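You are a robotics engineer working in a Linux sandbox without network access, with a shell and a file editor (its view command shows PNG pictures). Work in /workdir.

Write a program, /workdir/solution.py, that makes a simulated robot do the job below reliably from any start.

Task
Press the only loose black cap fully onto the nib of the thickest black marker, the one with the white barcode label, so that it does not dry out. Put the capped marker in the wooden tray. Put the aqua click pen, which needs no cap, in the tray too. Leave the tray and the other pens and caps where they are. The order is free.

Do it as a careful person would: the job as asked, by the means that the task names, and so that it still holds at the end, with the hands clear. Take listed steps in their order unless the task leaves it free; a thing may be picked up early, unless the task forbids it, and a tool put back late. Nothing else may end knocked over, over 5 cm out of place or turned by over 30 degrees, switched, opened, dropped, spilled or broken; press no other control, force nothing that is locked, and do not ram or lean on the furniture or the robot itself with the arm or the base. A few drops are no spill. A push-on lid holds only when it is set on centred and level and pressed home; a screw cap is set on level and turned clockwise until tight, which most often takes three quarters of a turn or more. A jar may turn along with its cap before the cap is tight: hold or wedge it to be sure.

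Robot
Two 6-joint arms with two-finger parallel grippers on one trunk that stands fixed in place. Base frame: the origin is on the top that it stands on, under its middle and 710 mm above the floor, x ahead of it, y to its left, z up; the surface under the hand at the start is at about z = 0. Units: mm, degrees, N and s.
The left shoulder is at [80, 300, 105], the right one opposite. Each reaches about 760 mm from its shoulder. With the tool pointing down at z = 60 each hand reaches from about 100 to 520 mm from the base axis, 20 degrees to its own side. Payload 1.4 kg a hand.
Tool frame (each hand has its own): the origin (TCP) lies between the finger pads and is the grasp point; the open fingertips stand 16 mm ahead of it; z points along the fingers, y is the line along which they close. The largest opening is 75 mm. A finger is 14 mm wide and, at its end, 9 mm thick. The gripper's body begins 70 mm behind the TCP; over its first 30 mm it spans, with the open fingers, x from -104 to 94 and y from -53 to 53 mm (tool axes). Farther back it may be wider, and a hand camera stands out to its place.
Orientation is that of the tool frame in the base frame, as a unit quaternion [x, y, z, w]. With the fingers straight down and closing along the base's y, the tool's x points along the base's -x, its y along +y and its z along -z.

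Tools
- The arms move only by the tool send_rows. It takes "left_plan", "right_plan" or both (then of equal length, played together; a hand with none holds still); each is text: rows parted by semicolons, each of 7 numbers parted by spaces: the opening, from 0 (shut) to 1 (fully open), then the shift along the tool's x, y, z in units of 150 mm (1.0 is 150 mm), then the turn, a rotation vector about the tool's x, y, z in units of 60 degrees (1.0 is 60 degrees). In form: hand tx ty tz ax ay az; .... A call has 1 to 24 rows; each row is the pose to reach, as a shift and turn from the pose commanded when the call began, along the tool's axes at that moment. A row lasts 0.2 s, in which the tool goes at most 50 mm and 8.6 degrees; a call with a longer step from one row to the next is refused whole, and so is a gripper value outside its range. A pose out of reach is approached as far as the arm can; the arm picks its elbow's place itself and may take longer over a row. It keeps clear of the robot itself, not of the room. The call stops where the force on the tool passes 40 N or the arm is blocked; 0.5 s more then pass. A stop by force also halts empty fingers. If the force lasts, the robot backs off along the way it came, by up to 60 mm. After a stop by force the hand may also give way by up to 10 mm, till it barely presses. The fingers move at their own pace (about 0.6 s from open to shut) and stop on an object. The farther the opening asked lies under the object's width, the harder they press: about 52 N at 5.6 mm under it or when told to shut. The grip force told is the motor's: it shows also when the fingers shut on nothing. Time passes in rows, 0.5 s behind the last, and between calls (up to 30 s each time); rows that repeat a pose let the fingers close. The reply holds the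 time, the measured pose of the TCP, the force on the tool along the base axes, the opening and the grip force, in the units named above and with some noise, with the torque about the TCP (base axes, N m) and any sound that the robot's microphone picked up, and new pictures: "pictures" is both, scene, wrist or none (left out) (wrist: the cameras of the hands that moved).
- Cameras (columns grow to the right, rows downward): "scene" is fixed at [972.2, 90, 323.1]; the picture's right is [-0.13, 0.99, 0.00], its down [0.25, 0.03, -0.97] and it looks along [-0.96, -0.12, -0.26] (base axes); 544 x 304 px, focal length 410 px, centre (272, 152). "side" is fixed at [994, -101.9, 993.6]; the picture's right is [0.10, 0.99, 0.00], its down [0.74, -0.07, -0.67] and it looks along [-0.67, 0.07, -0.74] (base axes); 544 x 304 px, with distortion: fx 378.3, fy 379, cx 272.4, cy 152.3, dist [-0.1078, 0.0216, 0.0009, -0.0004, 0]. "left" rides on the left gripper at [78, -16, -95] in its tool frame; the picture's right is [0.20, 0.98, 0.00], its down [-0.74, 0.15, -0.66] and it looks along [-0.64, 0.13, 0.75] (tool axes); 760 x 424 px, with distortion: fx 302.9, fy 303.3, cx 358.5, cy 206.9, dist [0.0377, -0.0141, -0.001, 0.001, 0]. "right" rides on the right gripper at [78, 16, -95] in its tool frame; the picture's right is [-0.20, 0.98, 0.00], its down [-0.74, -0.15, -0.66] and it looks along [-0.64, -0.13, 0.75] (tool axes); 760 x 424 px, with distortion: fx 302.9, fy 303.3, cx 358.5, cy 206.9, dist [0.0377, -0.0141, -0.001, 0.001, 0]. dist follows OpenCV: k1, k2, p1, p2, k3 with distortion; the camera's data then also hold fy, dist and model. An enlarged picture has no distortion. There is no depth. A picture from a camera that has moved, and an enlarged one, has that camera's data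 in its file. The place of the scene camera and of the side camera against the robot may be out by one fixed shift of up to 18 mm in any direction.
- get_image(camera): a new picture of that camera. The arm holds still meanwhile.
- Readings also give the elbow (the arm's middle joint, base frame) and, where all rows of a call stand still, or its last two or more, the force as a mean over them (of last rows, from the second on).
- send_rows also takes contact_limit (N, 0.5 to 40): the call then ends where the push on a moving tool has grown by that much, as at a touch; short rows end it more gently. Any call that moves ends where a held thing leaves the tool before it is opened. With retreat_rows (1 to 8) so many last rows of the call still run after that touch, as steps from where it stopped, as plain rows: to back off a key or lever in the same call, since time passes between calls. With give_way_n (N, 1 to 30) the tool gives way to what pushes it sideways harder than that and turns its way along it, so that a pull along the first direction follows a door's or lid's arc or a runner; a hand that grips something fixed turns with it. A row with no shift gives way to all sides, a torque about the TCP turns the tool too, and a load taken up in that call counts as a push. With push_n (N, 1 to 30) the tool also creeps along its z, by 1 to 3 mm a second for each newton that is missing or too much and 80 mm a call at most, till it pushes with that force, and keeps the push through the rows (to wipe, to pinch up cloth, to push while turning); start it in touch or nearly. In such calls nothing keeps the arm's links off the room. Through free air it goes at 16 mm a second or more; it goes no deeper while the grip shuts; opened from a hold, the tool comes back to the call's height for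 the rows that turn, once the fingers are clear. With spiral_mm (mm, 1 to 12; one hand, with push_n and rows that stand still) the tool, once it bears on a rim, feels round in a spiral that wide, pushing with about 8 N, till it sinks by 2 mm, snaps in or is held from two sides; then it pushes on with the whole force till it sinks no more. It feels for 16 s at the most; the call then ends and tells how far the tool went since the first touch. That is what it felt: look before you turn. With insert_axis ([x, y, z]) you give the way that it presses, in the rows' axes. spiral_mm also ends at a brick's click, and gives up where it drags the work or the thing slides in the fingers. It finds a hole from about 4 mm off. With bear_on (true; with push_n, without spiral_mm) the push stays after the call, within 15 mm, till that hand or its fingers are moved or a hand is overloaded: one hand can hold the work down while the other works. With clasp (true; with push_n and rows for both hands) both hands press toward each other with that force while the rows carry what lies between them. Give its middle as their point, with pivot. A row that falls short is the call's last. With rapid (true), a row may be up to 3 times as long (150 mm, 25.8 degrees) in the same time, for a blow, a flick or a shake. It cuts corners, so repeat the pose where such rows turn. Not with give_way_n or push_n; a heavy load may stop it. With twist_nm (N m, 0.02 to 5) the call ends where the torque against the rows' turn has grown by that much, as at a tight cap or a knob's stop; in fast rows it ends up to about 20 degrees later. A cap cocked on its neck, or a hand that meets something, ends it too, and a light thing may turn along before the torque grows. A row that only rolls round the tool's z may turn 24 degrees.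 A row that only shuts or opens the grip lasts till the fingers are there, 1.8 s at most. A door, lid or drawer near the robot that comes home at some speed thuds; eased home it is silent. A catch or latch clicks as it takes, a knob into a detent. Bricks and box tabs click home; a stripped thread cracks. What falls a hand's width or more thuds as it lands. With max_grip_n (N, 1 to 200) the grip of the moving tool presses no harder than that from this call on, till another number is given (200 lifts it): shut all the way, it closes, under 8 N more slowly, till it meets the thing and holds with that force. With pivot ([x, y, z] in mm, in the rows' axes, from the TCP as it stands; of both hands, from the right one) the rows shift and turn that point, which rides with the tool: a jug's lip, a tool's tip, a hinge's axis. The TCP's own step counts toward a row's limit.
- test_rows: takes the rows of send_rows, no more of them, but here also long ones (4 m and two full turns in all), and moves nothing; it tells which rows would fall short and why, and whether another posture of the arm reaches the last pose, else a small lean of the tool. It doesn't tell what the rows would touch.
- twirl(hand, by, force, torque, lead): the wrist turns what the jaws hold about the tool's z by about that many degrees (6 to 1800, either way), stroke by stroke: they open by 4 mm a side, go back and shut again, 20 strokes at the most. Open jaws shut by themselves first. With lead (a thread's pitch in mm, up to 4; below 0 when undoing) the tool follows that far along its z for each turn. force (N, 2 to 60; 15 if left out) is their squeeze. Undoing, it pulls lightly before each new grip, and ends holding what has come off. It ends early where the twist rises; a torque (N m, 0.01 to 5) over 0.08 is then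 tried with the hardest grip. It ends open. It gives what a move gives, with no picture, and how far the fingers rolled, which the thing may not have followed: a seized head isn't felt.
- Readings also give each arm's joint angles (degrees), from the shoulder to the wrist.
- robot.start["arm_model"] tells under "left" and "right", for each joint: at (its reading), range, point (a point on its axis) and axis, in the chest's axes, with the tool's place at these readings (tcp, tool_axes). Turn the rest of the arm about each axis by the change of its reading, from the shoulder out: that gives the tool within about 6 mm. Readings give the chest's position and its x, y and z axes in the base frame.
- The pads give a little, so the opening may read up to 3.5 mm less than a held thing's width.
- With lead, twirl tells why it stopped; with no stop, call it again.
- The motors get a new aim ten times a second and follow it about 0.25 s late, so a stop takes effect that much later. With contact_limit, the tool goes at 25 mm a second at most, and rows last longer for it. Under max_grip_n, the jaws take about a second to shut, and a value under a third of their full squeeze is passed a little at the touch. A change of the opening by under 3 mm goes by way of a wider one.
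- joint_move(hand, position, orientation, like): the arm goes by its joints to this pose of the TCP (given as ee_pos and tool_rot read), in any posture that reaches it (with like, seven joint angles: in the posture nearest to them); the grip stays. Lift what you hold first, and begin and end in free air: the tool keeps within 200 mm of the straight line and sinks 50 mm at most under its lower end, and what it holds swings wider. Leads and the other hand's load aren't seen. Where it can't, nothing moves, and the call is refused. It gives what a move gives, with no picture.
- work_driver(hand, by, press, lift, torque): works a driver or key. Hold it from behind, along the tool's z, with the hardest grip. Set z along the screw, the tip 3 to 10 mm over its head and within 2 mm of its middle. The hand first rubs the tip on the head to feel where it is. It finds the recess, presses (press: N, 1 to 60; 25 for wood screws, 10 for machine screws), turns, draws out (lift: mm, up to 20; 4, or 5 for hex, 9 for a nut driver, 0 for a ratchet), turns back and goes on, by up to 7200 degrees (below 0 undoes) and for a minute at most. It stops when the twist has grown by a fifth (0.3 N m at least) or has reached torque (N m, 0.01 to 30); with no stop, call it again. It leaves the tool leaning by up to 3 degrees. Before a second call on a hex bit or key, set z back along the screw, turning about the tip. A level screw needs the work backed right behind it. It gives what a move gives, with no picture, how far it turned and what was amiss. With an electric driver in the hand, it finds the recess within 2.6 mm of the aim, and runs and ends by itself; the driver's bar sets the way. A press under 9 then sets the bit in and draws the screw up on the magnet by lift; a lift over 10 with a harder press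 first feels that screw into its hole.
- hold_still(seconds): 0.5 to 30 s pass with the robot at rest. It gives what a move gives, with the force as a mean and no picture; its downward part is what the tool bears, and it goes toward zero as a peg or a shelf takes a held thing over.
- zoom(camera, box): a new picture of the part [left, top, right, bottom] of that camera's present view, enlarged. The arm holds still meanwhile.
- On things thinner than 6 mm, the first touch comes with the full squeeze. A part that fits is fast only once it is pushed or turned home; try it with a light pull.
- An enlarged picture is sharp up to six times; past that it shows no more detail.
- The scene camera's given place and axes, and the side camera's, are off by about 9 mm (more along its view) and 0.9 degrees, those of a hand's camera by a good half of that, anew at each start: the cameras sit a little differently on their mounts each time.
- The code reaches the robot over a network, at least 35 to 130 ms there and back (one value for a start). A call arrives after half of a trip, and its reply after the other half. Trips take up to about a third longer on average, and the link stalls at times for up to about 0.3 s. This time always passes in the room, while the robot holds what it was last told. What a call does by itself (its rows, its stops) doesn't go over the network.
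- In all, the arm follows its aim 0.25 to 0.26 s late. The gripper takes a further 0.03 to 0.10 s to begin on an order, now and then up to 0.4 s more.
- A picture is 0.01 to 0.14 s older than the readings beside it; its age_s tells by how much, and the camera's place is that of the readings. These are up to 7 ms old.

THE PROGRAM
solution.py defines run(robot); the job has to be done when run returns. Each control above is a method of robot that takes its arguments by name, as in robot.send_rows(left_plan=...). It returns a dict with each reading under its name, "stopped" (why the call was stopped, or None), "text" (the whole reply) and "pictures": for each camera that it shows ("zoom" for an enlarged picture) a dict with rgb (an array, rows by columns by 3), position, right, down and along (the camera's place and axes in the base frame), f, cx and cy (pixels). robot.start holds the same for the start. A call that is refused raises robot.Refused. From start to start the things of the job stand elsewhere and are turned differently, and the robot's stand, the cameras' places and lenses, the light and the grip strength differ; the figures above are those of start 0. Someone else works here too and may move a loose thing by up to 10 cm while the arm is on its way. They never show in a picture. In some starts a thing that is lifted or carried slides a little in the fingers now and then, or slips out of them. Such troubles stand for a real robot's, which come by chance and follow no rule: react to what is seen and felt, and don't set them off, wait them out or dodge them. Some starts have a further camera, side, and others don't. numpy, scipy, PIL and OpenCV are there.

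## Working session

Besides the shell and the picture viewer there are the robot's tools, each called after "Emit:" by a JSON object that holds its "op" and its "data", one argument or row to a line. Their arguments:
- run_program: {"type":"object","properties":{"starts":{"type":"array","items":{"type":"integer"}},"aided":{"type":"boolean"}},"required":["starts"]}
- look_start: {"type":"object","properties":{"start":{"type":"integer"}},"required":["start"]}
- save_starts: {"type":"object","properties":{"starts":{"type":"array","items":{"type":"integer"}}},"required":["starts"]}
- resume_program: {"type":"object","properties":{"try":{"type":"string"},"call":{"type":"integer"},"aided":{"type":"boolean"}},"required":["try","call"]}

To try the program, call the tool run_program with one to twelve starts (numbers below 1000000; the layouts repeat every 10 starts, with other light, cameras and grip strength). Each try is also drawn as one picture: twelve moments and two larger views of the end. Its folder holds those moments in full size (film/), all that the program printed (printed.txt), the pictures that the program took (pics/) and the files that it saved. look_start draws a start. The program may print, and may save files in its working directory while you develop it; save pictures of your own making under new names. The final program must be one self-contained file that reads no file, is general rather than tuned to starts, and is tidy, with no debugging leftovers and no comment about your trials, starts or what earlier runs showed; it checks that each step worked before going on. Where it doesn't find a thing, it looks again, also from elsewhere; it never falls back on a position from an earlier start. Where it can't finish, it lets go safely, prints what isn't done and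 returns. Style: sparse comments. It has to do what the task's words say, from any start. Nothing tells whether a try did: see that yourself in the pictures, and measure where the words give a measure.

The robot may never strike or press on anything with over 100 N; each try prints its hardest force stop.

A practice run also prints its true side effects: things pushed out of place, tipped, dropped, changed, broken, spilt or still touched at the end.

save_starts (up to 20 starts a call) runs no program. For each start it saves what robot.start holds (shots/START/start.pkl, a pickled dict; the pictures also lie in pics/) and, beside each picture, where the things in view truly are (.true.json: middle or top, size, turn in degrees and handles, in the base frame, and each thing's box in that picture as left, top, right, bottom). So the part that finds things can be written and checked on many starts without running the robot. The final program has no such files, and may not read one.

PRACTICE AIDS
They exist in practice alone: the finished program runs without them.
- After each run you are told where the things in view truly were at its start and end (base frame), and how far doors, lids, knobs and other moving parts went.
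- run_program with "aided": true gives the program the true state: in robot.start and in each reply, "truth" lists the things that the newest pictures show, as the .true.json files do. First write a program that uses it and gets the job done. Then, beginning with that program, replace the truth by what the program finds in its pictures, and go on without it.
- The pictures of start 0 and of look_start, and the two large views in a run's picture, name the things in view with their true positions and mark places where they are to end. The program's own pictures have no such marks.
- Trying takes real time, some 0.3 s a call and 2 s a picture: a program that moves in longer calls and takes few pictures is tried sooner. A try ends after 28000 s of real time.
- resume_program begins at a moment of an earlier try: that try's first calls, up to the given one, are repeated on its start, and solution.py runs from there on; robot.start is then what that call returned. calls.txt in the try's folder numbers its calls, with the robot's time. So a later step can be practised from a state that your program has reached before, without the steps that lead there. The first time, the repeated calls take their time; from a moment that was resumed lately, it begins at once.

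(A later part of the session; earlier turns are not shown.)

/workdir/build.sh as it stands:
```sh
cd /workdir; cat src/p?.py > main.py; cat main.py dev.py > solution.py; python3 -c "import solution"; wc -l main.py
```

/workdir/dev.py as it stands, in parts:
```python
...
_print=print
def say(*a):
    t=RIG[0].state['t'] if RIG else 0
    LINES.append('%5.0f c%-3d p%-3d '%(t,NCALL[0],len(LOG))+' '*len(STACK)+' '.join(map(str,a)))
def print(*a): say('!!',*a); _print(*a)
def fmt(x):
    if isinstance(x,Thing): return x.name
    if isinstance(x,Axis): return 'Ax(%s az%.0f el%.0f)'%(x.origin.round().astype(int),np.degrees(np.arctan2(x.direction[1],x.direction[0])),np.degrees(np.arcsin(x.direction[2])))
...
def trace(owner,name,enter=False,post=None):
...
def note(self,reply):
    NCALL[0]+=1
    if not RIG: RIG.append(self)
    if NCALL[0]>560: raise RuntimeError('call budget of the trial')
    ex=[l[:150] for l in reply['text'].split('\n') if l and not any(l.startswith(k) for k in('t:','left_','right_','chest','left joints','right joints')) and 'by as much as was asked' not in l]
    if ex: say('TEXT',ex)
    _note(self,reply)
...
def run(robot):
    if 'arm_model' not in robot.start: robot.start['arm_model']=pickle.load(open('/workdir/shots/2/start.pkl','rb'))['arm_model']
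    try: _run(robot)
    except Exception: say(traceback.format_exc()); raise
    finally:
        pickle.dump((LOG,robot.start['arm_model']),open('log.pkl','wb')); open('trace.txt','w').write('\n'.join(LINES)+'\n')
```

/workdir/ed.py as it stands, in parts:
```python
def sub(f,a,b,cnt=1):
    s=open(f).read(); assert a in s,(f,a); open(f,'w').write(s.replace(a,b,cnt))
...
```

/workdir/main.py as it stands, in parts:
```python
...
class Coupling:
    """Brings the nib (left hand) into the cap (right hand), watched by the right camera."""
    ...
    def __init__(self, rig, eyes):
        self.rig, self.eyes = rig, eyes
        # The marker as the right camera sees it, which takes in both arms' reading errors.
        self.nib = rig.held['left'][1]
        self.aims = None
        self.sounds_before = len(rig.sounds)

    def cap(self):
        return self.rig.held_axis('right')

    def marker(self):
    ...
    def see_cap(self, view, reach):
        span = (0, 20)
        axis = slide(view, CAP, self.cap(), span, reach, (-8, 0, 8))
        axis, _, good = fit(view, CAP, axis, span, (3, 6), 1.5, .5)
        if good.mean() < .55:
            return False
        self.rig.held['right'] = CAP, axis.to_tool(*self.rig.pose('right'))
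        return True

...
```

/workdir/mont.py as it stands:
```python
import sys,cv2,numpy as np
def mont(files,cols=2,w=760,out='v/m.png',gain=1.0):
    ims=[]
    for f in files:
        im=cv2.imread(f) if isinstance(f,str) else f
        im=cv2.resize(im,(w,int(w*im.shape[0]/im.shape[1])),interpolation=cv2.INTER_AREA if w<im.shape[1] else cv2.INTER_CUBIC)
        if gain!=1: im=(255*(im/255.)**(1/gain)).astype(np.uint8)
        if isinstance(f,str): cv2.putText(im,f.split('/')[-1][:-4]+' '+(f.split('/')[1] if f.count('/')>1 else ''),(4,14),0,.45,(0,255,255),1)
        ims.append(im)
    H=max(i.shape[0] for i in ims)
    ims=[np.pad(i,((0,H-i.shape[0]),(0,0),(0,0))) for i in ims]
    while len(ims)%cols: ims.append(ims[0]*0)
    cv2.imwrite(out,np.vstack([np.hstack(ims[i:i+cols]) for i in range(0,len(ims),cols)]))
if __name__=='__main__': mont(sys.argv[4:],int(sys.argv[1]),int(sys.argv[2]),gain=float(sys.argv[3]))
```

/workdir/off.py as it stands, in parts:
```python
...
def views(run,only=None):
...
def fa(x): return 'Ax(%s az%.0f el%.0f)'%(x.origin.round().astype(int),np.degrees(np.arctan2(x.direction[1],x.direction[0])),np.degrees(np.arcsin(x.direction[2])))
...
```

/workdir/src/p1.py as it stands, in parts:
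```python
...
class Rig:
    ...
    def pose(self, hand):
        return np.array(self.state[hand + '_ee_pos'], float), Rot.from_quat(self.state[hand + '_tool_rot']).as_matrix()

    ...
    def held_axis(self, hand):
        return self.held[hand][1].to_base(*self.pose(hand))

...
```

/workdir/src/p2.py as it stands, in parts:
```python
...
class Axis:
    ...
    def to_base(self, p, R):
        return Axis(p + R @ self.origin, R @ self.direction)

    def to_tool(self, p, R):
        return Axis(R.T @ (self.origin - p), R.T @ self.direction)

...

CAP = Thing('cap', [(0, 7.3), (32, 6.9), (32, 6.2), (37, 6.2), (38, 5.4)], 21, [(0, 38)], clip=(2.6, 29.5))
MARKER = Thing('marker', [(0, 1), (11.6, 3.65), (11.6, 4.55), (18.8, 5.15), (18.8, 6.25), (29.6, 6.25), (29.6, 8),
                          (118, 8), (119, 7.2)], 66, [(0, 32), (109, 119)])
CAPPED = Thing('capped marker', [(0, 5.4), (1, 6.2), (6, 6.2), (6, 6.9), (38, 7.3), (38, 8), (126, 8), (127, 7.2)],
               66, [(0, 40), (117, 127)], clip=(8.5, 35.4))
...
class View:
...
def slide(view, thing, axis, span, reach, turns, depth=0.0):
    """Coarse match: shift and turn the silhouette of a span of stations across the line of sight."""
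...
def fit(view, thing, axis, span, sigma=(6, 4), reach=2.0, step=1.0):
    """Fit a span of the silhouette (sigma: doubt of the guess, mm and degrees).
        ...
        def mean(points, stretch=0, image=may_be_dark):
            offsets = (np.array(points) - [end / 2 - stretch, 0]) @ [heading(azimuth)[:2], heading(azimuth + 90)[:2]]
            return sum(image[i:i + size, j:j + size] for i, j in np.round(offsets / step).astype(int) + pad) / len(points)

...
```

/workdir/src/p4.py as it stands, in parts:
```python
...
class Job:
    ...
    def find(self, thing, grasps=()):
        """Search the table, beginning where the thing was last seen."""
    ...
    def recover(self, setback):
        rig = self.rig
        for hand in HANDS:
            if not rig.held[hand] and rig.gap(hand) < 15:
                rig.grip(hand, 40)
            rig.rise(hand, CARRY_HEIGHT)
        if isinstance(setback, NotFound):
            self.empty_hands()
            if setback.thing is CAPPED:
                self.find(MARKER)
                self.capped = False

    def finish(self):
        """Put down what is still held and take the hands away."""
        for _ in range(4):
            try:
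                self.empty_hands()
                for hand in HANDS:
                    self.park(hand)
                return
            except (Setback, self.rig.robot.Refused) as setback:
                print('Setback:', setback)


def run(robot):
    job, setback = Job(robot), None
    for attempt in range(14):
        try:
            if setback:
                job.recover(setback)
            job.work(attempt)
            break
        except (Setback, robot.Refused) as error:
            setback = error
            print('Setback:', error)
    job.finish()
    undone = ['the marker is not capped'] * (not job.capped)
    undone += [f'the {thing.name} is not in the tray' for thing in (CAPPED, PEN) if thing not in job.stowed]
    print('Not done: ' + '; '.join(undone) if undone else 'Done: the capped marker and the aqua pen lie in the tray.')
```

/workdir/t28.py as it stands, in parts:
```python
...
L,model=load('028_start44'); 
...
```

```bash
cd /workdir && cat > t43.py <<'E'
from off import *
import os
r0=float(sys.argv[1])
CAP.profile[0,1]=r0; CAP.profile[1,1]=r0-.4
for d in sorted(glob.glob('runs/028*/log.pkl')+glob.glob('runs/030*/log.pkl')+glob.glob('runs/034*/log.pkl')):
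    run=d.split('/')[1]; T=open('runs/'+run+'/trace.txt').read().split('\n')
    pics=[int(re.search(r' p(\d+)',l).group(1)) for l in T if 'see_cap' in l]
    offs=[re.search(r'off \[(.*?)\]',T[i-1]) for i,l in enumerate(T) if 'grip right 42' in l]
    if not offs or not offs[0]: continue
    off=np.array(offs[0].group(1).split(),float)
    sel=[pics[0],pics[1],pics[-2],pics[-1]]
    V=views(run,sel); row=[]
    old=V[pics[-1]-1].rig.held['right'][1]
    for i in sel:
        v=V[i-1]; p,R=v.rig.pose('right'); cap=V[pics[0]-1].rig.held['right'][1].to_base(p,R); res=[]
        for depth in (-12,-6,0,6):
            a=slide(v,CAP,cap,(0,20),12,(-8,0,8),depth); a,S,good=fit(v,CAP,a,(0,20),(6,6),1.5,.5)
            res.append((good.mean(),a.to_tool(p,R)))
        row.append(' '.join('%4.1f/%2.0f'%(a.origin[2],min(99,100*q)) for q,a in res))
    print(run[1:3]+run[9:],'true z %.1f |'%(old.origin[2]+off[2]*.9),' | '.join(row),flush=True)
E
python3 t43.py 7.5
```

```text
2844 true z 8.6 |  7.3/96  7.3/96 12.9/92 13.0/92 |  8.0/96  8.1/96  8.3/82  8.2/96 |  8.0/95  8.1/95  8.1/95  8.2/95 |  8.0/96  8.1/96  8.1/95  8.2/95
2845 true z 10.0 |  9.2/94  9.2/94 14.7/87 14.8/88 |  9.7/97  9.8/96  9.8/96 15.5/86 |  9.6/95  9.6/95  9.7/94 15.9/87 |  9.6/93  9.7/93  9.8/94 15.5/86
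2846 true z 8.8 |  7.4/94  7.5/95 13.5/94 13.7/85 |  7.9/96  8.0/96  8.1/96 15.4/85 |  7.9/95  8.0/95 14.4/82 16.7/81 |  7.8/95  7.9/95 14.5/82 16.5/78
2847 true z 11.0 |  9.7/97  9.8/97  9.8/97 15.1/87 | 10.6/99 10.7/99 10.8/99 16.7/77 | 10.5/97 10.5/97 10.5/97 16.5/78 | 10.5/94 10.5/94 10.6/94 16.6/77
2848 true z 9.2 |  6.0/99  6.1/97  6.1/97 11.9/94 |  6.4/99  6.4/99  6.5/99 12.1/96 |  6.4/99  6.5/99 12.0/97 12.4/86 |  6.4/97 11.8/96 12.0/94 18.4/84
2850 true z 11.5 |  8.1/95  8.2/95 14.0/88 14.0/87 |  8.6/97  8.7/97 14.7/88 17.4/80 |  8.3/97  8.4/96 14.1/90 17.0/84 |  8.6/96  8.6/96 14.0/86 17.2/81
2873 true z 5.3 |  4.2/97  4.2/96  4.3/86  8.8/84 |  5.1/99  5.1/99  5.1/99  5.2/99 |  4.6/96  4.6/96  9.1/82  9.2/82 |  4.6/96  4.6/96  4.7/92  9.3/77
3042 true z 9.5 |  8.3/99  8.4/99  8.3/84 16.9/82 |  9.0/99  9.0/99  9.1/97  9.2/96 |  8.8/95  8.9/95 14.8/90 14.8/89 |  8.9/95  8.9/94 14.6/89  9.0/92
3049 true z 9.8 |  8.2/97  8.2/97 13.7/88 13.7/83 |  8.6/99  8.6/99  8.7/99  8.8/99 |  8.7/96  8.8/96 14.2/87 14.3/87 |  8.7/97  8.7/97 14.2/81 14.2/79
3051 true z 8.7 |  7.6/93  7.3/93 13.2/87 18.8/77 |  7.9/96  7.9/96  8.0/96 15.2/83 |  7.9/97  7.9/96 13.4/91 13.5/92 |  8.0/92  8.0/90 13.4/88 13.5/90
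3452 true z 8.7 |  9.6/96  9.6/96 14.9/94 15.0/94 | 10.0/97 10.1/97 10.1/97 14.6/91 |  9.8/96  9.8/96  9.9/96 15.2/91 |  9.8/95  9.8/96  9.9/96 15.4/92
3454 true z 9.7 |  9.4/96  9.3/96 15.0/79 19.0/81 |  9.6/99  9.7/97  9.8/97 10.0/97 |  9.7/92  9.7/92 15.2/81 15.3/70 |  9.8/92  9.8/92 15.2/84 18.8/78
3455 true z 8.9 |  8.7/97  8.7/96 14.2/91 14.2/91 |  9.3/99  9.4/99  9.5/99 18.0/81 |  9.1/97  9.1/97  9.2/97 15.3/78 |  9.1/97  9.2/96  9.2/96 15.0/77
3456 true z 8.1 |  7.3/95  7.4/95 13.4/94 13.5/94 |  7.7/97  7.8/97 13.3/90 13.8/91 |  7.7/95  7.8/95  7.8/95 13.7/75 |  7.6/95  7.7/95  7.8/95 19.0/71
3457 true z 9.2 |  8.9/97  8.9/96 14.2/82 20.2/77 |  9.2/99  9.3/97  9.4/99  9.4/97 |  9.4/97  9.4/97  9.5/86 14.9/75 |  9.3/97  9.4/97  9.4/96 14.8/75
3458 true z 6.9 |  5.8/97  7.3/75 11.8/81 16.5/85 |  6.5/98  6.6/98  6.7/98  7.0/93 |  6.7/90 10.8/83 12.3/80 18.2/73 |  6.7/94  6.8/92 12.1/80 18.4/75
3459 true z 8.8 |  8.0/96  8.1/97  8.1/96 13.6/92 |  8.4/97  8.4/97  8.5/96  8.6/97 |  8.4/94  8.5/94 14.0/92 14.0/91 |  8.3/94  8.4/94 14.1/93 14.2/92
3460 true z 8.0 |  6.6/97 11.1/81 11.4/81 11.6/89 |  7.2/97  7.3/97  7.3/97 12.5/81 |  6.9/97  6.9/97 12.5/84 16.8/72 |  6.9/94 11.9/89 12.4/81 13.2/82
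3461 true z 7.2 |  6.5/97  8.1/76 12.4/86 13.8/90 |  7.6/98  7.7/97  7.9/97  8.0/97 |  7.3/99  7.4/99  7.4/99  7.5/99 |  7.3/94  7.4/94 12.8/84  7.5/93
3471 true z 8.9 |  9.3/99  9.3/99  9.3/99 15.1/98 |  9.7/99  9.8/99 15.4/94 15.6/94 |  9.6/99  9.6/99  9.7/99 15.4/95 |  9.6/99  9.7/99  9.7/99 15.5/92
3493 true z 3.0 |  2.8/98  2.8/98  2.9/98  2.9/97 |  3.1/95  3.2/95  3.2/95  3.3/95 |  3.0/95  3.0/95  3.1/95  3.1/95 |  3.0/89  3.0/89  3.1/89  3.1/89
```

```bash
cd /workdir && cat ed.py && python3 - <<'E'
from ed import *
sub(p2,"[(0, 7.3), (32, 6.9), (32, 6.2), (37, 6.2), (38, 5.4)]","[(0, 7.55), (32, 7.1), (32, 6.3), (37, 6.3), (38, 5.5)]")
sub(p2,"[(0, 5.4), (1, 6.2), (6, 6.2), (6, 6.9), (38, 7.3), (38, 8)","[(0, 5.5), (1, 6.3), (6, 6.3), (6, 7.1), (38, 7.55), (38, 8)")
sub(p3,"""        span = (0, 20)
        axis = slide(view, CAP, self.cap(), span, reach, (-8, 0, 8))
        axis, _, good = fit(view, CAP, axis, span, (3, 6), 1.5, .5)
""","""        \"\"\"The fit sets out from too near, so that it settles on the outer edge of the rim.\"\"\"
        span = (0, 20)
        axis = slide(view, CAP, self.cap(), span, reach, (-8, 0, 8), -reach)
        axis, _, good = fit(view, CAP, axis, span, (6, 6), 1.5, .5)
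""")
E
cat > t44.py <<'E'
from off import *
for d in sorted(glob.glob('runs/028*/log.pkl')+glob.glob('runs/030*/log.pkl')+glob.glob('runs/034*/log.pkl')):
    run=d.split('/')[1]; T=open('runs/'+run+'/trace.txt').read().split('\n')
    pics=[int(re.search(r' p(\d+)',l).group(1)) for l in T if 'see_cap' in l]
    offs=[re.search(r'off \[(.*?)\]',T[i-1]) for i,l in enumerate(T) if 'grip right 42' in l]
    if not offs or not offs[0]: continue
    off=np.array(offs[0].group(1).split(),float)
    V=views(run,pics); row=[]
    old=V[pics[-1]-1].rig.held['right'][1]; held=V[pics[0]-1].rig.held['right']
    for i in pics:
        v=V[i-1]; v.rig.held['right']=held; c=Coupling(v.rig,v.eyes); ok=c.see_cap(v,12 if i==pics[0] else 4); held=v.rig.held['right']
        row.append('%4.1f%s'%(held[1].origin[2]-old.origin[2]-off[2]*.9,' ' if ok else '!'))
    print(run[1:3]+run[9:],' '.join(row),fa(held[1]),flush=True)
E
python3 t44.py
```

```text
def sub(f,a,b,cnt=1):
    s=open(f).read(); assert a in s,(f,a); open(f,'w').write(s.replace(a,b,cnt))
def between(f,a,b,new):
    s=open(f).read(); i=s.index(a); j=s.index(b,i) if b else len(s); open(f,'w').write(s[:i]+new+s[j:])
p1,p2,p3,p4=['src/p%d.py'%i for i in (1,2,3,4)]
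2844 -0.6   0.0   0.1   0.1  Ax([22  0  9] az180 el-14)
2845 -0.3   0.3   0.0   0.2   0.2  Ax([21  0 10] az-179 el-15)
2846 -0.7  -0.3  -0.4  -0.3  -0.3  Ax([23  0  9] az-179 el-13)
2847 -0.6   0.3   0.0   0.1   0.2  Ax([21  0 11] az-180 el-15)
2848 -2.5  -2.3  -2.3  -2.2  -2.2  Ax([23  0  7] az-179 el-11)
2850 -2.7  -2.2  -2.3  -2.6  -2.6  -2.4  Ax([22 -1  9] az-180 el-12)
2873 -0.5   0.3  -0.3  -0.2  -0.2  -0.2  -0.2  Ax([24  0  5] az-179 el2)
3042 -0.5   0.1  -0.1  -0.1  -0.1  -0.0  -0.0  -0.0  Ax([23  0  9] az-179 el-12)
3049 -1.1  -0.6  -0.6  -0.5  -0.6  Ax([23  0  9] az-179 el-14)
3051 -0.5  -0.3  -0.5  -0.5  -0.4  -0.4  -0.5  -0.3  -0.1  -0.2  -0.2  -0.2  Ax([22  0  9] az-179 el-12)
3452  1.5   1.9   1.7   1.7   1.7   1.7  Ax([22  0 10] az-180 el-13)
3454  0.3   0.6   0.6   0.7   0.7   0.7   0.7  Ax([23  0 10] az-179 el-15)
3455  0.5   1.1   0.9   0.9  Ax([22  0 10] az-179 el-15)
3456 -0.1   0.3   0.3   0.2  Ax([21  0  8] az-179 el-15)
3457  0.2   0.6   0.8   0.8   0.8   0.7  Ax([23  0 10] az-180 el-14)
3458  0.0   0.2   0.0   0.0   0.1   0.1   0.0  -0.6   0.4   0.3   0.4   0.4  Ax([20  0  7] az-179 el-12)
3459 -0.2   0.2   0.2   0.3   0.2   0.2  Ax([22  0  9] az-179 el-13)
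3460 -0.9  -0.3  -0.7  -0.6  -0.6  Ax([21  0  7] az-179 el-11)
3461 -0.1   1.0   0.6   0.6   0.6   0.6   0.6   0.6   0.1   1.0   0.6   0.7   0.7  Ax([21  0  8] az-179 el-9)
3471  1.0   1.4   1.3   1.2   1.3  Ax([25  0 10] az179 el-13)
3493  0.5   0.7   0.6   0.6  Ax([22  0  4] az-179 el4)
```

```bash
cd /workdir && python3 - <<'E'
from ed import *
sub(p3,"""        # The marker as the right camera sees it, which takes in both arms' reading errors.
        self.nib = rig.held['left'][1]
""","""        # Both as the right camera sees them, which takes in both arms' reading errors.
        self.nib, self.mouth = rig.held['left'][1], rig.held['right'][1]
""")
sub(p3,"        return self.rig.held_axis('right')\n","        return self.mouth.to_base(*self.rig.pose('right'))\n")
sub(p3,"""        self.rig.held['right'] = CAP, axis.to_tool(*self.rig.pose('right'))
""","""        self.mouth = axis.to_tool(*self.rig.pose('right'))
        self.rig.held['right'] = CAP, self.mouth
""")
sub(p4,"""                self.find(MARKER)
                self.capped = False
""","""                self.find(MARKER)
                self.capped = False
            elif setback.thing in (CAP, MARKER) and any('snap' in sound for sound in rig.sounds):
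                self.find(CAPPED)
                self.capped = True
""")
sub(p4,"            except (Setback, self.rig.robot.Refused) as setback:","            except Exception as setback:")
sub(p4,"        except (Setback, robot.Refused) as error:","        except Exception as error:")
sub('dev.py',"raise RuntimeError('call budget of the trial')","raise KeyboardInterrupt('call budget of the trial')")
sub('dev.py',"def print(*a): say('!!',*a); _print(*a)","""def print(*a):
    say('!!',*a); _print(*a)
    if isinstance(a[-1],Exception) and not isinstance(a[-1],Setback): say(''.join(traceback.format_exception(a[-1]))[-900:]); _print('UNEXPECTED',repr(a[-1]))""")
sub('dev.py',"    except Exception: say(traceback.format_exc()); raise","    except KeyboardInterrupt: raise RuntimeError('call budget of the trial')")
E
sh build.sh
cat > t45.py <<'E'
import glob,re,numpy as np
out=[]
for d in sorted(glob.glob('runs/0[1-9]*')):
    try: L=open(d+'/trace.txt').read().split('\n')
    except: continue
    if not L or 'survey' not in L[0]: continue
    s=int(d.split('start')[1]); sh={1:(0,50),3:(-50,0),4:(0,-50)}.get(s%10,(0,0)); pos=None
    for l in L:
        m=re.search(r'examine marker Ax\(\[(.*?)\] az(-?\d+)',l)
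        if m:
            o=np.array(m.group(1).split(),float); az=np.radians(float(m.group(2))); pos=o[:2]+60*np.array([np.cos(az),np.sin(az)]),float(m.group(2))
        if 'grip' in l and ' 0 gap' in l and pos is not None: break
    if pos is not None:
        dlt=pos[0]-np.add((180,169),sh)
        out.append((s,pos[0].round(),dlt.round(),pos[1]))
print(len(out))
for s,p,d,a in out:
    if np.hypot(*d)>25: print(s,p,d,a,end='; ')
E
python3 t45.py; cat t28.py
```

```text
1532 main.py
66
19 [190. 262.] [10. 93.] 84.0; 19 [182. -37.] [   2. -206.] 83.0; 27 [201. 272.] [ 21. 103.] 90.0; 24 [104. 104.] [-76. -15.] 124.0; 39 [101. 128.] [-79. -41.] 93.0; 40 [169. 108.] [-11. -61.] 88.0; 43 [148. 235.] [18. 66.] 88.0; 63 [ 64. 125.] [-66. -44.] 118.0; 63 [ 66. 133.] [-64. -36.] 116.0; 49 [131. 199.] [-49.  30.] 72.0; 50 [172. 251.] [-8. 82.] 88.0; 51 [154. 319.] [-26. 100.] 89.0; 49 [130. 203.] [-50.  34.] 74.0; 55 [148. 263.] [-32.  94.] 88.0; 58 [151.  85.] [-29. -84.] 90.0; from off import *
L,model=load('028_start44'); 
class R: start={**L[0]['state'],'arm_model':model}
job=Job(R)
for (x,y) in eval(sys.argv[1]):
    a=Axis.through(np.array([x,y,8.]),heading(90),61)
    out=[]; t=time.time()
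    for hand,hold,roll in islice(job.ways_to_take(MARKER,a,NIB_GRASPS),4):
        p,Rr=pose_for(hold,a,MARKER.grip,roll)
        st=(np.array([0,0,16.5-8])-hold.origin)@hold.direction
        out.append('%s s%.0f p%.0f%+d r%d e%.0f'%(hand[0],st,np.degrees(np.arcsin(-hold.direction[2]*np.sign(hold.direction[0]))),np.sign(hold.direction[0]),roll,job.rig.arms[hand].ease(p,Rr)))
    print(x,y,out,round(time.time()-t,1))
```

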